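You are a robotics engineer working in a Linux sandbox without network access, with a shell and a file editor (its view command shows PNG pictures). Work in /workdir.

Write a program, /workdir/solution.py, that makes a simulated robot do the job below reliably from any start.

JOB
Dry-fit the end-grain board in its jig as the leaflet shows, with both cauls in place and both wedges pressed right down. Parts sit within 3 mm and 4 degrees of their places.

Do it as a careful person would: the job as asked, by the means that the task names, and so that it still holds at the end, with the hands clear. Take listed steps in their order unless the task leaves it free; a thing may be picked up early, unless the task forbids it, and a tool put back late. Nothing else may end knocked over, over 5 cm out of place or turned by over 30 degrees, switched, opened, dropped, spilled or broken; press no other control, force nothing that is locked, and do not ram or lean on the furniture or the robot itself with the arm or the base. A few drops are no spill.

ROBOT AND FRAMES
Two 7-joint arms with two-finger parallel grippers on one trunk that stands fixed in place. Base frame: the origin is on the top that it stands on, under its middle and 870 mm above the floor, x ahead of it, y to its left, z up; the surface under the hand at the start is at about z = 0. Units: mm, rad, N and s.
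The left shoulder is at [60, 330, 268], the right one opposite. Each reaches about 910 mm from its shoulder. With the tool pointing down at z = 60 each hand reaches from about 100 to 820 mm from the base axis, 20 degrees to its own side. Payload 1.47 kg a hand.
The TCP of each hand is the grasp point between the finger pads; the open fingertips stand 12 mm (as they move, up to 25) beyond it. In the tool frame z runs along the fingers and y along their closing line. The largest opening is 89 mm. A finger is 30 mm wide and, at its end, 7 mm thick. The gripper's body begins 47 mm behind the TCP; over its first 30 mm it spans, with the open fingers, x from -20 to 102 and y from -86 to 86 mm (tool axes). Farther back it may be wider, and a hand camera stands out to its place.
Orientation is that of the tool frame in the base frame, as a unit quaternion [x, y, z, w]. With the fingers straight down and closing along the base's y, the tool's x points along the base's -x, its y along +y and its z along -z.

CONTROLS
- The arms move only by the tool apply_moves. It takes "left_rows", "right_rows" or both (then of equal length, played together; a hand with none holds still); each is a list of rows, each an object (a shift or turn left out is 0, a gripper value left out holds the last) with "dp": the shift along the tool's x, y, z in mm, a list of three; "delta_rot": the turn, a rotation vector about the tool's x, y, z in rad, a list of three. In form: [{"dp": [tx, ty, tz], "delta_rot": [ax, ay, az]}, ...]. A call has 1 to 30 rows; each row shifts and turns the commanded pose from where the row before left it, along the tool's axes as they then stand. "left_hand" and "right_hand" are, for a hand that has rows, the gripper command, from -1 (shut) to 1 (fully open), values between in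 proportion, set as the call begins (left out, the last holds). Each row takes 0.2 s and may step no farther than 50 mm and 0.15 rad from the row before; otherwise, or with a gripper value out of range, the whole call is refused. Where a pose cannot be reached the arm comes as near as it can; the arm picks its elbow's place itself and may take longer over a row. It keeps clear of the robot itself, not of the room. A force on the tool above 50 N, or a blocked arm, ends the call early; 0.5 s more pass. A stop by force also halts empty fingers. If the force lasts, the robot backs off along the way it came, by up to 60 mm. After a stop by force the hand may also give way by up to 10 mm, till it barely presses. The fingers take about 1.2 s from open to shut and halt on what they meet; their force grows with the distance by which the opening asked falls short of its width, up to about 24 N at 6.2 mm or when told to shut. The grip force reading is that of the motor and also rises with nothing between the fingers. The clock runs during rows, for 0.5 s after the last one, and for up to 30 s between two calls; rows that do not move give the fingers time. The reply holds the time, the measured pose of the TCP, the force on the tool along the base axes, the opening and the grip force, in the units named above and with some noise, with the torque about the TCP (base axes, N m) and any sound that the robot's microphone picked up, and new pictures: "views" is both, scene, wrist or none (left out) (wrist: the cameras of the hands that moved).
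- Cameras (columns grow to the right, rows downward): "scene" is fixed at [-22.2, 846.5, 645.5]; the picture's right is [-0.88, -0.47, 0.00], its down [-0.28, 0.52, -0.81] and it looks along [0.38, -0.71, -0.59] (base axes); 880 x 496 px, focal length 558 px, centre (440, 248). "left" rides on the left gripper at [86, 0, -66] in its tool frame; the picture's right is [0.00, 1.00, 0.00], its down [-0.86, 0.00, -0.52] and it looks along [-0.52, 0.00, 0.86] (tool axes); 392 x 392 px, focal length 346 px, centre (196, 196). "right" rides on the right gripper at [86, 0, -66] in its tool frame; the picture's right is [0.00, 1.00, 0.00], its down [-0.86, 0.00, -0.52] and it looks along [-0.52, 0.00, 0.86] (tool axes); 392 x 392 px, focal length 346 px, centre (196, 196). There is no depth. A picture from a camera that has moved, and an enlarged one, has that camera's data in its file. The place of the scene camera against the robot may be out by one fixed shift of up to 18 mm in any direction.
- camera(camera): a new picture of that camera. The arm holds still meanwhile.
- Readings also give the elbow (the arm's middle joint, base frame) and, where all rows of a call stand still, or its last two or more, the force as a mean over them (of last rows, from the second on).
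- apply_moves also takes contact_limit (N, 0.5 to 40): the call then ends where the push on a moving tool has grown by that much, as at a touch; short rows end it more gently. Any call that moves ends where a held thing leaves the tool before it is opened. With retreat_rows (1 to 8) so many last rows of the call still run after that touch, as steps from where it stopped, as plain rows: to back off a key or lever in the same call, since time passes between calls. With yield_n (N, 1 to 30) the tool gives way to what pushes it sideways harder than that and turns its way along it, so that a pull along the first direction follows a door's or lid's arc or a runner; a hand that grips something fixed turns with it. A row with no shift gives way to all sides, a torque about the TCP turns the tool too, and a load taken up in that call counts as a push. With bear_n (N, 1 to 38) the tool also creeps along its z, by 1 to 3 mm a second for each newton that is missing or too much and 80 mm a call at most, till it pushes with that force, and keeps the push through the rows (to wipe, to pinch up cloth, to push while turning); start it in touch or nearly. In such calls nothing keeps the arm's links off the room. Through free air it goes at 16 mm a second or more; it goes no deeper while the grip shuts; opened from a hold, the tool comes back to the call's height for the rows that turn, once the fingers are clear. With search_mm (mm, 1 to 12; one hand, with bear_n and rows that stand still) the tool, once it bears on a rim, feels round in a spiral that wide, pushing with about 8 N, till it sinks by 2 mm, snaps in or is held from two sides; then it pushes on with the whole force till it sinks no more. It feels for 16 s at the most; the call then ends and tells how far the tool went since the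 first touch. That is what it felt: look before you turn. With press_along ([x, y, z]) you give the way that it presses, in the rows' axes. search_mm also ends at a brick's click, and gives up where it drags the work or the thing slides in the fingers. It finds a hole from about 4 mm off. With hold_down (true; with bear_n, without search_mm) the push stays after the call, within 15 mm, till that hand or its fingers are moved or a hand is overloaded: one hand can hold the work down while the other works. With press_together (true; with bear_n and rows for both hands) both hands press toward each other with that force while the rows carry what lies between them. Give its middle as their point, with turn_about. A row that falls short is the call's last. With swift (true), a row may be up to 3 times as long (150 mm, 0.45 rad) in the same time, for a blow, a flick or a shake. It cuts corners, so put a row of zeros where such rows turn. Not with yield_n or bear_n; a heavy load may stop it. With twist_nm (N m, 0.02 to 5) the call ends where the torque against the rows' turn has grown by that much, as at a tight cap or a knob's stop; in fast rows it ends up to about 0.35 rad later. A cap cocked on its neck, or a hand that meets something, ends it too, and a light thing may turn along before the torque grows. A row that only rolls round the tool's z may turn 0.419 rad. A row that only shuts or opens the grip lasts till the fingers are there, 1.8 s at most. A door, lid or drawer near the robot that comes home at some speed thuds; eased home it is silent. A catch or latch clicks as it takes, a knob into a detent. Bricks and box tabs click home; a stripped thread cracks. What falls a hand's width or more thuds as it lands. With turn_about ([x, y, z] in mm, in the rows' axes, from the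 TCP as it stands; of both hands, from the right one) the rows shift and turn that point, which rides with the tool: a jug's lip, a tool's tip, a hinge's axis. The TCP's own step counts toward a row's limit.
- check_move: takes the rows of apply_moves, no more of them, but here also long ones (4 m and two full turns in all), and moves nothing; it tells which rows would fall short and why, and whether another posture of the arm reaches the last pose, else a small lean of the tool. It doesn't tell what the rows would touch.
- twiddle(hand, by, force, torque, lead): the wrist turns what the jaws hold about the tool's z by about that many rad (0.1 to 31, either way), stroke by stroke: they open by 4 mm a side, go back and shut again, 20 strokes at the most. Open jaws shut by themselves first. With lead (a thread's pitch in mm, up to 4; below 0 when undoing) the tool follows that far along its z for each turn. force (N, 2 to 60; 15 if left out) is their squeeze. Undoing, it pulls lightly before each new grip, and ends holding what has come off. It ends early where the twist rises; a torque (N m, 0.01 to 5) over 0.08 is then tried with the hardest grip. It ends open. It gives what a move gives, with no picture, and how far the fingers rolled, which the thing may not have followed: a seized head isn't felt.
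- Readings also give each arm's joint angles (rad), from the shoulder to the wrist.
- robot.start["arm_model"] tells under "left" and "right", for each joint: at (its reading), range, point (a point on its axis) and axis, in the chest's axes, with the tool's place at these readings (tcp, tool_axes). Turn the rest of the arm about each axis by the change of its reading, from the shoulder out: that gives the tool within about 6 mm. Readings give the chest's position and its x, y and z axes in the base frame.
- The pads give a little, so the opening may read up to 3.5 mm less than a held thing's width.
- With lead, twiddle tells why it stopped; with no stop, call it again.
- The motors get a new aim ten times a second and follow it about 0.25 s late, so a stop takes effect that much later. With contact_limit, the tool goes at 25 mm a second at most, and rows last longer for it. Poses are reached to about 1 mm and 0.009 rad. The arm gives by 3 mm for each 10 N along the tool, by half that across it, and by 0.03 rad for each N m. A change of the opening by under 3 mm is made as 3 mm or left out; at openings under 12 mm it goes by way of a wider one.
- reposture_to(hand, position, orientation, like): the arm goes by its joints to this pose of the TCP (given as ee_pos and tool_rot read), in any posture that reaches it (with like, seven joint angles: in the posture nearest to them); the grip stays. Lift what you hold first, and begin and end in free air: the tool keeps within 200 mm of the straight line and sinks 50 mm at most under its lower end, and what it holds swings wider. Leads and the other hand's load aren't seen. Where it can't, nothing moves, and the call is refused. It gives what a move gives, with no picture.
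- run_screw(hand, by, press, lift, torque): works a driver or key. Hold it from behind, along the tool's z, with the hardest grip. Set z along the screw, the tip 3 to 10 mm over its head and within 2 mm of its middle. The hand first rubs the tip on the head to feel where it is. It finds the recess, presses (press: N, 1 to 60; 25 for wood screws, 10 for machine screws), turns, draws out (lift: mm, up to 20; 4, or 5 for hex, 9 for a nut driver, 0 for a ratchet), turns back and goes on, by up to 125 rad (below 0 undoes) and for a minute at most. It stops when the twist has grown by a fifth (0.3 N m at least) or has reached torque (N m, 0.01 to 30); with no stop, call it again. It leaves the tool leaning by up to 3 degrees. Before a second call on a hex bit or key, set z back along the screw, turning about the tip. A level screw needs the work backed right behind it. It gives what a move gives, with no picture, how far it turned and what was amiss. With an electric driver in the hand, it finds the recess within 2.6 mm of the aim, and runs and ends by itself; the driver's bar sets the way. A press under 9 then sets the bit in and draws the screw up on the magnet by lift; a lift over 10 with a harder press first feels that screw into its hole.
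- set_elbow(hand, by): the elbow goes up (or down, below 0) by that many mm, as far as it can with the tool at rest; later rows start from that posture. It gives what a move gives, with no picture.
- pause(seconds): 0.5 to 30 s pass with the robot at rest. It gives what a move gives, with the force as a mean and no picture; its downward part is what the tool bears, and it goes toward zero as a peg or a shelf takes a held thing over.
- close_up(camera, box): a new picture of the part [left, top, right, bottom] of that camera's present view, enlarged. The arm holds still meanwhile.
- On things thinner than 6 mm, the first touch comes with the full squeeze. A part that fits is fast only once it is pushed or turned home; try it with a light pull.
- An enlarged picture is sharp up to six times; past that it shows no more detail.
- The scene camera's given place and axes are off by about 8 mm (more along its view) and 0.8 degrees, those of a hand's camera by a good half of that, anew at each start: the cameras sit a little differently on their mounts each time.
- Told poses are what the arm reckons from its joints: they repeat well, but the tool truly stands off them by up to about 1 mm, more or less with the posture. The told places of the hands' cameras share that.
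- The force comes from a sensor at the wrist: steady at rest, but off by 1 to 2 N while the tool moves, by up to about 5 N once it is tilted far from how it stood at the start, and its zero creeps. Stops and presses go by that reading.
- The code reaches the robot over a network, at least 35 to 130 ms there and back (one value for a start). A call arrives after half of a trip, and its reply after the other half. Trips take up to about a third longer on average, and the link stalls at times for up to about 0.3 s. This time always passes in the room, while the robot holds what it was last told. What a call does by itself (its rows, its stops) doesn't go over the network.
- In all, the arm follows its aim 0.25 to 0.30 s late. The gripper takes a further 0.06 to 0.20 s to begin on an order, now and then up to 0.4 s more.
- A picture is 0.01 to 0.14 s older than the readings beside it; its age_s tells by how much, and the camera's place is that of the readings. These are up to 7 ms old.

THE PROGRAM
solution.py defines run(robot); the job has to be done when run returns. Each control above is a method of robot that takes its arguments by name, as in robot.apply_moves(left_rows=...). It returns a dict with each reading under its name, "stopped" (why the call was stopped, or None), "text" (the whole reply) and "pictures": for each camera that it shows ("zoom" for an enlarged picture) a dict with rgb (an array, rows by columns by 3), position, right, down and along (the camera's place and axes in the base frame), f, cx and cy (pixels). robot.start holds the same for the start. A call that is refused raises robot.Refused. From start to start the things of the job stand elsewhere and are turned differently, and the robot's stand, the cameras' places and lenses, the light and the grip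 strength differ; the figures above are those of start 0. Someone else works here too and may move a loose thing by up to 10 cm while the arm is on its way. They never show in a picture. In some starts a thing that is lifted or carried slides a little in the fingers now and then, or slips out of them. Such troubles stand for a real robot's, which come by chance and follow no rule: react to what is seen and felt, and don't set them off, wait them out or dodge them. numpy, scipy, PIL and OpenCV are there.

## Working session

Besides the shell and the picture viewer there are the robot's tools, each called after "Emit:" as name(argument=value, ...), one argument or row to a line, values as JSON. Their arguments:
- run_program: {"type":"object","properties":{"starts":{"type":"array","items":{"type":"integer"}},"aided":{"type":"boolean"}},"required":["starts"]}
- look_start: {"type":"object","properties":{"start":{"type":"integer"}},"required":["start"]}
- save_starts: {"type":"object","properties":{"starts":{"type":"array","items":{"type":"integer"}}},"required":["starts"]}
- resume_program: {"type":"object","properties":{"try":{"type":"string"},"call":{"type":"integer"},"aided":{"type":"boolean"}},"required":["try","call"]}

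Start 0 reads:
t: 0.0
left_ee_pos: [373.2, 377.4, 345.9]
left_tool_rot: [-0.001, 1.0, -0.001, 0.0]
left_force: [0.0, 0.0, 0.0]
left_torque: [0.0, 0.0, 0.0]
left_grip_width: 88.9
left_grip_force: 0.1
left_joint angles: [-0.761, -0.618, 0.428, 2.196, 0.244, 1.524, 2.724]
left_elbow: [-20.0, 224.0, 534.1]
right_ee_pos: [463.1, 6.8, 259.4]
right_tool_rot: [-0.002, 1.0, 0.001, 0.002]
right_force: [0.0, 0.0, 0.0]
right_torque: [0.0, 0.0, 0.0]
right_grip_width: 88.9
right_grip_force: 0.1
right_joint angles: [0.515, 0.168, 0.197, 1.751, -0.037, 1.223, -2.423]
right_elbow: [142.0, -272.1, 548.0]
chest position: [0.0, 0.2, 268.0]
chest axes: [[1.0, 0.0, 0.0], [0.0, 1.0, 0.0], [0.0, 0.0, 1.0]]
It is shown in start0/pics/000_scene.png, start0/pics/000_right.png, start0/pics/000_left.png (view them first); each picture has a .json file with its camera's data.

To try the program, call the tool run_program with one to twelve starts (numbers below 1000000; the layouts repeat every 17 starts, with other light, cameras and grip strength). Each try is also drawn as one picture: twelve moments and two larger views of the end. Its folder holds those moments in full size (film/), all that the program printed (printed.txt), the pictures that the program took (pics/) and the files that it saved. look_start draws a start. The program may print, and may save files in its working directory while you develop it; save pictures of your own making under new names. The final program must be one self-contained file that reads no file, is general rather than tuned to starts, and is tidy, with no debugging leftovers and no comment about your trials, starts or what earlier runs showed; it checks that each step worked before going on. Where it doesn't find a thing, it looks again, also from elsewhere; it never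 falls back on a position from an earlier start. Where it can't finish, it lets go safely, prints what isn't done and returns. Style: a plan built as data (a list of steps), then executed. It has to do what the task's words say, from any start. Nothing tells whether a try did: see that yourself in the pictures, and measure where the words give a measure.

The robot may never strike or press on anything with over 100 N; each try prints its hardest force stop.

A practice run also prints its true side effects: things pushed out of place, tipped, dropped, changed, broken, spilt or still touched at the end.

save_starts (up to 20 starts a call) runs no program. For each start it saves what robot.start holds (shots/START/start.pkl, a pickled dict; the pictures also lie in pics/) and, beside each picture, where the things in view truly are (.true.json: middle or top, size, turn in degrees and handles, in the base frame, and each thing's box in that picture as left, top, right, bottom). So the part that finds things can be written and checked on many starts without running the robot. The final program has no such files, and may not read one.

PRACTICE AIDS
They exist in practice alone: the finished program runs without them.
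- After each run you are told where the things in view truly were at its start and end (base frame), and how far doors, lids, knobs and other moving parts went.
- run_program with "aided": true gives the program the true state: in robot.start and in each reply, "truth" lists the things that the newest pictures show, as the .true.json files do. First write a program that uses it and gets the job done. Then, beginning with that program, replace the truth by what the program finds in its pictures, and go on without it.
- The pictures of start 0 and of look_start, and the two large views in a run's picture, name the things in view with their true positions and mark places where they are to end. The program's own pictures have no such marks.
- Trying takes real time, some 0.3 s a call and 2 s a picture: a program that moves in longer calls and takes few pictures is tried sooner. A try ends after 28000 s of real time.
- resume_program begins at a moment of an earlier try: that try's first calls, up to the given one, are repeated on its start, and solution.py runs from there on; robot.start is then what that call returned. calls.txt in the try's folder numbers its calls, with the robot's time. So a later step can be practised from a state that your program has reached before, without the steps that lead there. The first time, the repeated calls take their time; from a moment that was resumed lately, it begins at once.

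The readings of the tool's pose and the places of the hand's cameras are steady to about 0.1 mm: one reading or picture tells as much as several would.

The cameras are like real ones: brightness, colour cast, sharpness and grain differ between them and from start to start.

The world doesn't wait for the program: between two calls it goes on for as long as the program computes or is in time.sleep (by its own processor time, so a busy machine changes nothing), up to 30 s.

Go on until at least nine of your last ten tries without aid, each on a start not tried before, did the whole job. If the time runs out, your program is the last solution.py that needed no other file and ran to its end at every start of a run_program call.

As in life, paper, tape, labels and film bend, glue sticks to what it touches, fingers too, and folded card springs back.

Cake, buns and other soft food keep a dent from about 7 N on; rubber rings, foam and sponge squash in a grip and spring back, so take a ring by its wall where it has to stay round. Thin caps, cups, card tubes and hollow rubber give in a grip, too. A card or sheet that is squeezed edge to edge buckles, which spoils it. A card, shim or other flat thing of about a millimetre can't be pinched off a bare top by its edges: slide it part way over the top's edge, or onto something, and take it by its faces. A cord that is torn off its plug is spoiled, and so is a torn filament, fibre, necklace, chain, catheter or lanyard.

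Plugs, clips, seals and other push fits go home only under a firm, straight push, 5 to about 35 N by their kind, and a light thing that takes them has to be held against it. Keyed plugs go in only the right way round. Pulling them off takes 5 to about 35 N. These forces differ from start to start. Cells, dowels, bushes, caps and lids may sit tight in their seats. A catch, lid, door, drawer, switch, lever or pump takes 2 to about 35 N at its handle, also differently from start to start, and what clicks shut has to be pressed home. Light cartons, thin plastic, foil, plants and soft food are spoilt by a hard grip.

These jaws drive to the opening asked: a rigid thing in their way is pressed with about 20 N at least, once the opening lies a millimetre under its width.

```bash
cd /workdir; ls -laR . | head -50; cat start0/pics/*.json
```

```text
.:
total 16
drwxr-xr-x  4 agent agent 4096 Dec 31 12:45 .
drwxr-xr-x 22 root  root  4096 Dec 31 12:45 ..
drwxr-xr-x  2 agent agent 4096 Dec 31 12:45 pics
drwxr-xr-x  3 agent agent 4096 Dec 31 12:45 start0

./pics:
total 8
drwxr-xr-x 2 agent agent 4096 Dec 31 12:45 .
drwxr-xr-x 4 agent agent 4096 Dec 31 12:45 ..

./start0:
total 12
drwxr-xr-x 3 agent agent 4096 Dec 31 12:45 .
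drwxr-xr-x 4 agent agent 4096 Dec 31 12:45 ..
drwxr-xr-x 2 agent agent 4096 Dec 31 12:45 pics

./start0/pics:
total 1076
drwxr-xr-x 2 agent agent   4096 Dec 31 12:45 .
drwxr-xr-x 3 agent agent   4096 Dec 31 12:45 ..
-rw-r--r-- 1 agent agent    190 Jan  1  1970 000_left.json
-rw-r--r-- 1 agent agent 210958 Jan  1  1970 000_left.png
-rw-r--r-- 1 agent agent    189 Jan  1  1970 000_right.json
-rw-r--r-- 1 agent agent 168486 Jan  1  1970 000_right.png
-rw-r--r-- 1 agent agent    196 Jan  1  1970 000_scene.json
-rw-r--r-- 1 agent agent 693732 Jan  1  1970 000_scene.png
{"position": [286.6, 377.5, 411.5], "right": [-0.0003, 1.0, -0.0001], "down": [0.8566, 0.0003, 0.5158], "along": [0.5158, 0.0, -0.8566], "f": 345.5, "cx": 196.0, "cy": 196.0, "age_s": 0.097}{"position": [376.3, 7.0, 326.3], "right": [-0.0022, 1.0, 0.0027], "down": [0.8542, 0.0005, 0.5199], "along": [0.5199, 0.0034, -0.8542], "f": 345.5, "cx": 196.0, "cy": 196.0, "age_s": 0.13}{"position": [-22.2, 846.5, 645.5], "right": [-0.8815, -0.4722, 0.0], "down": [-0.2784, 0.5196, -0.8078], "along": [0.3815, -0.7121, -0.5894], "f": 557.7, "cx": 440.0, "cy": 248.0, "age_s": 0.119}
```

View /workdir/start0/pics/000_scene.png

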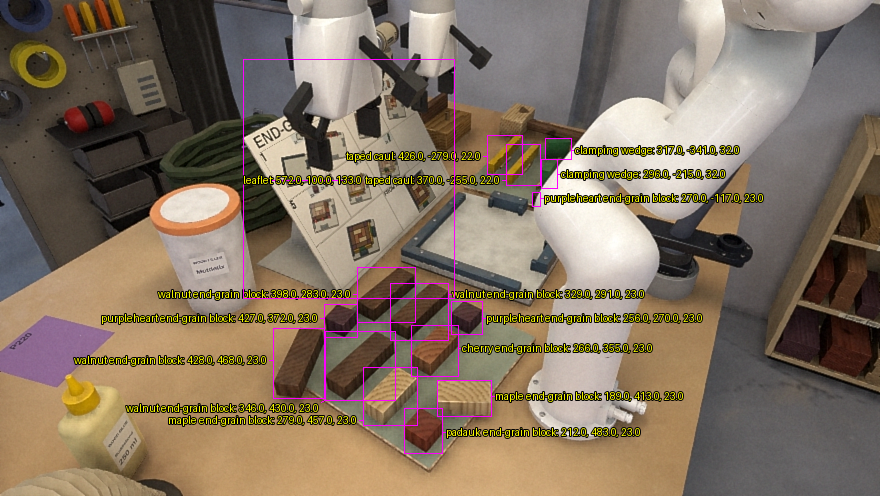

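View /workdir/start0/pics/000_right.png

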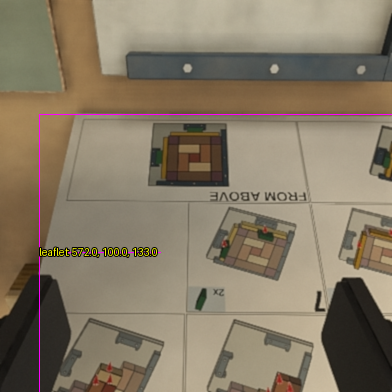

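View /workdir/start0/pics/000_left.png

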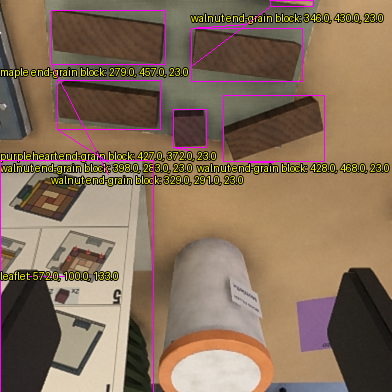

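Emit:
save_starts(
  starts=[0,1,2,3,4,5,6,7,8,9,10,11,12,13,14,15,16],
)

```text
shots/0: start.pkl, pics/000_scene.true.json, pics/000_right.true.json, pics/000_left.true.json
shots/1: start.pkl, pics/000_scene.true.json, pics/000_right.true.json, pics/000_left.true.json
shots/2: start.pkl, pics/000_scene.true.json, pics/000_right.true.json, pics/000_left.true.json
shots/3: start.pkl, pics/000_scene.true.json, pics/000_right.true.json, pics/000_left.true.json
shots/4: start.pkl, pics/000_scene.true.json, pics/000_right.true.json, pics/000_left.true.json
shots/5: start.pkl, pics/000_scene.true.json, pics/000_right.true.json, pics/000_left.true.json
shots/6: start.pkl, pics/000_scene.true.json, pics/000_right.true.json, pics/000_left.true.json
shots/7: start.pkl, pics/000_scene.true.json, pics/000_right.true.json, pics/000_left.true.json
shots/8: start.pkl, pics/000_scene.true.json, pics/000_right.true.json, pics/000_left.true.json
shots/9: start.pkl, pics/000_scene.true.json, pics/000_right.true.json, pics/000_left.true.json
shots/10: start.pkl, pics/000_scene.true.json, pics/000_right.true.json, pics/000_left.true.json
shots/11: start.pkl, pics/000_scene.true.json, pics/000_right.true.json, pics/000_left.true.json
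shots/12: start.pkl, pics/000_scene.true.json, pics/000_right.true.json, pics/000_left.true.json
shots/13: start.pkl, pics/000_scene.true.json, pics/000_right.true.json, pics/000_left.true.json
shots/14: start.pkl, pics/000_scene.true.json, pics/000_right.true.json, pics/000_left.true.json
shots/15: start.pkl, pics/000_scene.true.json, pics/000_right.true.json, pics/000_left.true.json
shots/16: start.pkl, pics/000_scene.true.json, pics/000_right.true.json, pics/000_left.true.json
```

```bash
cd /workdir; ls -R shots | head -40; nproc; free -g; python3 -c "import cv2, scipy, numpy; print(cv2.__version__, scipy.__version__, numpy.__version__)"; python3 --version; pip list 2>/dev/null
```

```text
shots:
0
1
10
11
12
13
14
15
16
2
3
4
5
6
7
8
9

shots/0:
pics
start.pkl

shots/0/pics:
000_left.json
000_left.png
000_left.true.json
000_right.json
000_right.png
000_right.true.json
000_scene.json
000_scene.png
000_scene.true.json

shots/1:
pics
start.pkl

shots/1/pics:
000_left.json
2
               total        used        free      shared  buff/cache   available
Mem:               3           0           3           0           0           3
Swap:              0           0           0
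4.12.0 1.16.1 2.3.5
Python 3.13.15
```

```bash
cd /workdir; cat shots/0/pics/000_scene.true.json; echo; cat shots/0/pics/000_right.true.json; echo; python3 -c "
import pickle
d=pickle.load(open('shots/0/start.pkl','rb'))
for k,v in d.items():
    if k!='pictures': print(k,':',v)
for k,v in d['pictures'].items(): print(k,{a:(b if a!='rgb' else b.shape) for a,b in v.items()})
"
python3 -c "
import cv2,numpy as np
for j in range(3):
    ims=[cv2.imread(f'shots/{i}/pics/000_scene.png') if i<17 else np.zeros((496,880,3),np.uint8) for i in range(j*6,j*6+6)]
    cv2.imwrite(f'pics/ov{j}.png',np.vstack([np.hstack(ims[k:k+2]) for k in (0,2,4)]))
"
```

```text
{"time_s": 0.0, "things": [{"name": "purpleheart end-grain block", "centre": [427.0, 372.0, 23.0], "size": [36.0, 36.0, 28.0], "yaw": 92.0, "tilt": 0, "foot_top_z": [9.0, 37.0], "box": [324, 304, 357, 337]}, {"name": "walnut end-grain block", "centre": [428.0, 468.0, 23.0], "size": [108.0, 36.0, 28.0], "yaw": 111.0, "tilt": 0, "foot_top_z": [9.0, 37.0], "box": [273, 328, 324, 398]}, {"name": "purpleheart end-grain block", "centre": [270.0, -117.0, 23.0], "size": [36.0, 36.0, 28.0], "yaw": -49.0, "tilt": 0, "foot_top_z": [9.0, 37.0], "box": [532, 192, 540, 206]}, {"name": "walnut end-grain block", "centre": [346.0, 430.0, 23.0], "size": [108.0, 36.0, 28.0], "yaw": -97.0, "tilt": 0, "foot_top_z": [9.0, 37.0], "box": [325, 331, 395, 400]}, {"name": "maple end-grain block", "centre": [279.0, 457.0, 23.0], "size": [72.0, 36.0, 28.0], "yaw": -97.0, "tilt": 0, "foot_top_z": [9.0, 37.0], "box": [363, 367, 417, 425]}, {"name": "cherry end-grain block", "centre": [266.0, 355.0, 23.0], "size": [72.0, 36.0, 28.0], "yaw": -97.0, "tilt": 0, "foot_top_z": [9.0, 37.0], "box": [411, 325, 458, 376]}, {"name": "padauk end-grain block", "centre":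 [212.0, 483.0, 23.0], "size": [36.0, 36.0, 28.0], "yaw": -97.0, "tilt": 0, "foot_top_z": [9.0, 37.0], "box": [404, 408, 442, 453]}, {"name": "maple end-grain block", "centre": [189.0, 413.0, 23.0], "size": [72.0, 36.0, 28.0], "yaw": -154.0, "tilt": 0, "foot_top_z": [9.0, 37.0], "box": [437, 380, 491, 416]}, {"name": "walnut end-grain block", "centre": [398.0, 283.0, 23.0], "size": [108.0, 36.0, 28.0], "yaw": -97.0, "tilt": 0, "foot_top_z": [9.0, 37.0], "box": [357, 267, 415, 322]}, {"name": "purpleheart end-grain block", "centre": [256.0, 270.0, 23.0], "size": [36.0, 36.0, 28.0], "yaw": -97.0, "tilt": 0, "foot_top_z": [9.0, 37.0], "box": [451, 301, 482, 334]}, {"name": "walnut end-grain block", "centre": [329.0, 291.0, 23.0], "size": [108.0, 36.0, 28.0], "yaw": -97.0, "tilt": 0, "foot_top_z": [9.0, 37.0], "box": [390, 283, 448, 340]}, {"name": "taped caul", "centre": [370.0, -255.0, 22.0], "size": [168.0, 16.0, 26.0], "yaw": -90.0, "tilt": 0, "foot_top_z": [9.0, 35.0], "box": [506, 144, 540, 185]}, {"name": "clamping wedge", "centre": [296.0, -215.0, 32.0], "size": [20.0, 54.0, 46.0], "yaw": 1.0, "tilt": 0, "foot_top_z": [9.0, 55.0], "box": [541, 159, 557, 188]}, {"name": "taped caul", "centre": [426.0, -279.0, 22.0], "size": [168.0, 16.0, 26.0], "yaw": -90.0, "tilt": 0, "foot_top_z": [9.0, 35.0], "box": [487, 135, 522, 174]}, {"name": "clamping wedge", "centre": [317.0, -341.0, 32.0], "size": [20.0, 54.0, 46.0], "yaw": 124.0, "tilt": 0, "foot_top_z": [9.0, 55.0], "box": [545, 138, 571, 159]}, {"name": "leaflet", "centre": [572.0, 100.0, 133.0], "size": [420.0, 193.0, 265.0], "yaw": -90.0, "tilt": 0, "foot_top_z": [0.0, 265.0], "box": [243, 59, 454, 298]}]}
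{"time_s": 0.0, "things": [{"name": "purpleheart end-grain block", "centre": [427.0, 372.0, 23.0], "size": [36.0, 36.0, 28.0], "yaw": 92.0, "tilt": 0, "foot_top_z": [9.0, 37.0]}, {"name": "walnut end-grain block", "centre": [428.0, 468.0, 23.0], "size": [108.0, 36.0, 28.0], "yaw": 111.0, "tilt": 0, "foot_top_z": [9.0, 37.0]}, {"name": "purpleheart end-grain block", "centre": [270.0, -117.0, 23.0], "size": [36.0, 36.0, 28.0], "yaw": -49.0, "tilt": 0, "foot_top_z": [9.0, 37.0]}, {"name": "walnut end-grain block", "centre": [346.0, 430.0, 23.0], "size": [108.0, 36.0, 28.0], "yaw": -97.0, "tilt": 0, "foot_top_z": [9.0, 37.0]}, {"name": "maple end-grain block", "centre": [279.0, 457.0, 23.0], "size": [72.0, 36.0, 28.0], "yaw": -97.0, "tilt": 0, "foot_top_z": [9.0, 37.0]}, {"name": "cherry end-grain block", "centre": [266.0, 355.0, 23.0], "size": [72.0, 36.0, 28.0], "yaw": -97.0, "tilt": 0, "foot_top_z": [9.0, 37.0]}, {"name": "padauk end-grain block", "centre": [212.0, 483.0, 23.0], "size": [36.0, 36.0, 28.0], "yaw": -97.0, "tilt": 0, "foot_top_z": [9.0, 37.0]}, {"name": "maple end-grain block", "centre": [189.0, 413.0, 23.0], "size": [72.0, 36.0, 28.0], "yaw": -154.0, "tilt": 0, "foot_top_z": [9.0, 37.0]}, {"name": "walnut end-grain block", "centre": [398.0, 283.0, 23.0], "size": [108.0, 36.0, 28.0], "yaw": -97.0, "tilt": 0, "foot_top_z": [9.0, 37.0]}, {"name": "purpleheart end-grain block", "centre": [256.0, 270.0, 23.0], "size": [36.0, 36.0, 28.0], "yaw": -97.0, "tilt": 0, "foot_top_z": [9.0, 37.0]}, {"name": "walnut end-grain block", "centre": [329.0, 291.0, 23.0], "size": [108.0, 36.0, 28.0], "yaw": -97.0, "tilt": 0, "foot_top_z": [9.0, 37.0]}, {"name": "taped caul", "centre": [370.0, -255.0, 22.0], "size": [168.0, 16.0, 26.0], "yaw": -90.0, "tilt": 0, "foot_top_z": [9.0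, 35.0]}, {"name": "clamping wedge", "centre": [296.0, -215.0, 32.0], "size": [20.0, 54.0, 46.0], "yaw": 1.0, "tilt": 0, "foot_top_z": [9.0, 55.0]}, {"name": "taped caul", "centre": [426.0, -279.0, 22.0], "size": [168.0, 16.0, 26.0], "yaw": -90.0, "tilt": 0, "foot_top_z": [9.0, 35.0]}, {"name": "clamping wedge", "centre": [317.0, -341.0, 32.0], "size": [20.0, 54.0, 46.0], "yaw": 124.0, "tilt": 0, "foot_top_z": [9.0, 55.0]}, {"name": "leaflet", "centre": [572.0, 100.0, 133.0], "size": [420.0, 193.0, 265.0], "yaw": -90.0, "tilt": 0, "foot_top_z": [0.0, 265.0], "box": [39, 114, 392, 392]}]}
stopped : None
text : t: 0.0
left_ee_pos: [373.2, 377.4, 345.9]
left_tool_rot: [-0.001, 1.0, -0.001, 0.0]
left_force: [0.0, 0.0, 0.0]
left_torque: [0.0, 0.0, 0.0]
left_grip_width: 88.9
left_grip_force: 0.1
left_joint angles: [-0.761, -0.618, 0.428, 2.196, 0.244, 1.524, 2.724]
left_elbow: [-20.0, 224.0, 534.1]
right_ee_pos: [463.1, 6.8, 259.4]
right_tool_rot: [-0.002, 1.0, 0.001, 0.002]
right_force: [0.0, 0.0, 0.0]
right_torque: [0.0, 0.0, 0.0]
right_grip_width: 88.9
right_grip_force: 0.1
right_joint angles: [0.515, 0.168, 0.197, 1.751, -0.037, 1.223, -2.423]
right_elbow: [142.0, -272.1, 548.0]
chest position: [0.0, 0.2, 268.0]
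chest axes: [[1.0, 0.0, 0.0], [0.0, 1.0, 0.0], [0.0, 0.0, 1.0]]
t : 0.0
left_ee_pos : [373.2, 377.4, 345.9]
left_tool_rot : [-0.001, 1.0, -0.001, 0.0]
left_force : [0.0, 0.0, 0.0]
left_torque : [0.0, 0.0, 0.0]
left_grip_width : 88.9
left_grip_force : 0.1
left_joint angles : [-0.761, -0.618, 0.428, 2.196, 0.244, 1.524, 2.724]
left_elbow : [-20.0, 224.0, 534.1]
right_ee_pos : [463.1, 6.8, 259.4]
right_tool_rot : [-0.002, 1.0, 0.001, 0.002]
right_force : [0.0, 0.0, 0.0]
right_torque : [0.0, 0.0, 0.0]
right_grip_width : 88.9
right_grip_force : 0.1
right_joint angles : [0.515, 0.168, 0.197, 1.751, -0.037, 1.223, -2.423]
right_elbow : [142.0, -272.1, 548.0]
chest position : [0.0, 0.2, 268.0]
chest axes : [[1.0, 0.0, 0.0], [0.0, 1.0, 0.0], [0.0, 0.0, 1.0]]
arm_model : {'left': {'at': [-0.76131, -0.6182, 0.42813, 2.1951, 0.24435, 1.5235, 2.72533], 'range': [[-3.05433, 3.05433], [-2.02458, 2.05949], [-3.05433, 3.05433], [-0.05236, 3.15905], [-3.05433, 3.05433], [-1.65806, 3.10669], [-3.05433, 3.05433]], 'point': [[60.0, 330.0, 0.0], [60.0, 330.0, 0.0], [-62.9, 212.9, 238.8], [-19.7, 223.9, 266.5], [303.9, 347.0, 325.0], [303.9, 347.0, 325.0], [373.3, 377.7, 227.9]], 'axis': [[0.0, 0.0, -1.0], [-0.6899, 0.7239, 0.0], [0.4195, 0.3998, -0.815], [-0.3826, 0.892, 0.2406], [-0.9131, -0.4048, 0.0487], [-0.4053, 0.9142, -0.001], [0.0008, 0.0014, 1.0]], 'slides': [False, False, False, False, False, False, False], 'tcp': [373.2, 377.4, 78.1], 'tool_axes': [[-1.0, -0.001, 0.0008], [-0.001, 1.0, -0.0014], [-0.0008, -0.0014, -1.0]]}, 'right': {'at': [0.5147, 0.16738, 0.19792, 1.75004, -0.03648, 1.22382, -2.42217], 'range': [[-3.05433, 3.05433], [-2.02458, 2.05949], [-3.05433, 3.05433], [-0.05236, 3.15905], [-3.05433, 3.05433], [-1.65806, 3.10669], [-3.05433, 3.05433]], 'point': [[60.0, -330.0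, 0.0], [60.0, -330.0, 0.0], [102.5, -306.0, 288.9], [141.6, -272.0, 280.4], [405.1, -43.7, 238.0], [405.1, -43.7, 238.0], [462.4, 6.6, 141.3]], 'axis': [[0.0, 0.0, 1.0], [-0.4923, 0.8704, 0.0], [0.145, 0.082, 0.986], [-0.6515, 0.758, 0.0328], [0.7069, 0.6221, -0.3366], [-0.6611, 0.7503, -0.0016], [0.0038, 0.0012, -1.0]], 'slides': [False, False, False, False, False, False, False], 'tcp': [463.0, 6.8, -8.5], 'tool_axes': [[-1.0, -0.0028, -0.0038], [-0.0028, 1.0, 0.0012], [0.0038, 0.0012, -1.0]]}}
scene {'position': array([-22.2, 846.5, 645.5]), 'right': array([-0.8815, -0.4722,  0.    ]), 'down': array([-0.2784,  0.5196, -0.8078]), 'along': array([ 0.3815, -0.7121, -0.5894]), 'f': 557.7, 'cx': 440.0, 'cy': 248.0, 'age_s': 0.119, 'rgb': (496, 880, 3)}
right {'position': array([376.3,   7. , 326.3]), 'right': array([-0.0022,  1.    ,  0.0027]), 'down': array([8.542e-01, 5.000e-04, 5.199e-01]), 'along': array([ 0.5199,  0.0034, -0.8542]), 'f': 345.5, 'cx': 196.0, 'cy': 196.0, 'age_s': 0.13, 'rgb': (392, 392, 3)}
left {'position': array([286.6, 377.5, 411.5]), 'right': array([-3.e-04,  1.e+00, -1.e-04]), 'down': array([8.566e-01, 3.000e-04, 5.158e-01]), 'along': array([ 0.5158,  0.    , -0.8566]), 'f': 345.5, 'cx': 196.0, 'cy': 196.0, 'age_s': 0.097, 'rgb': (392, 392, 3)}
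```

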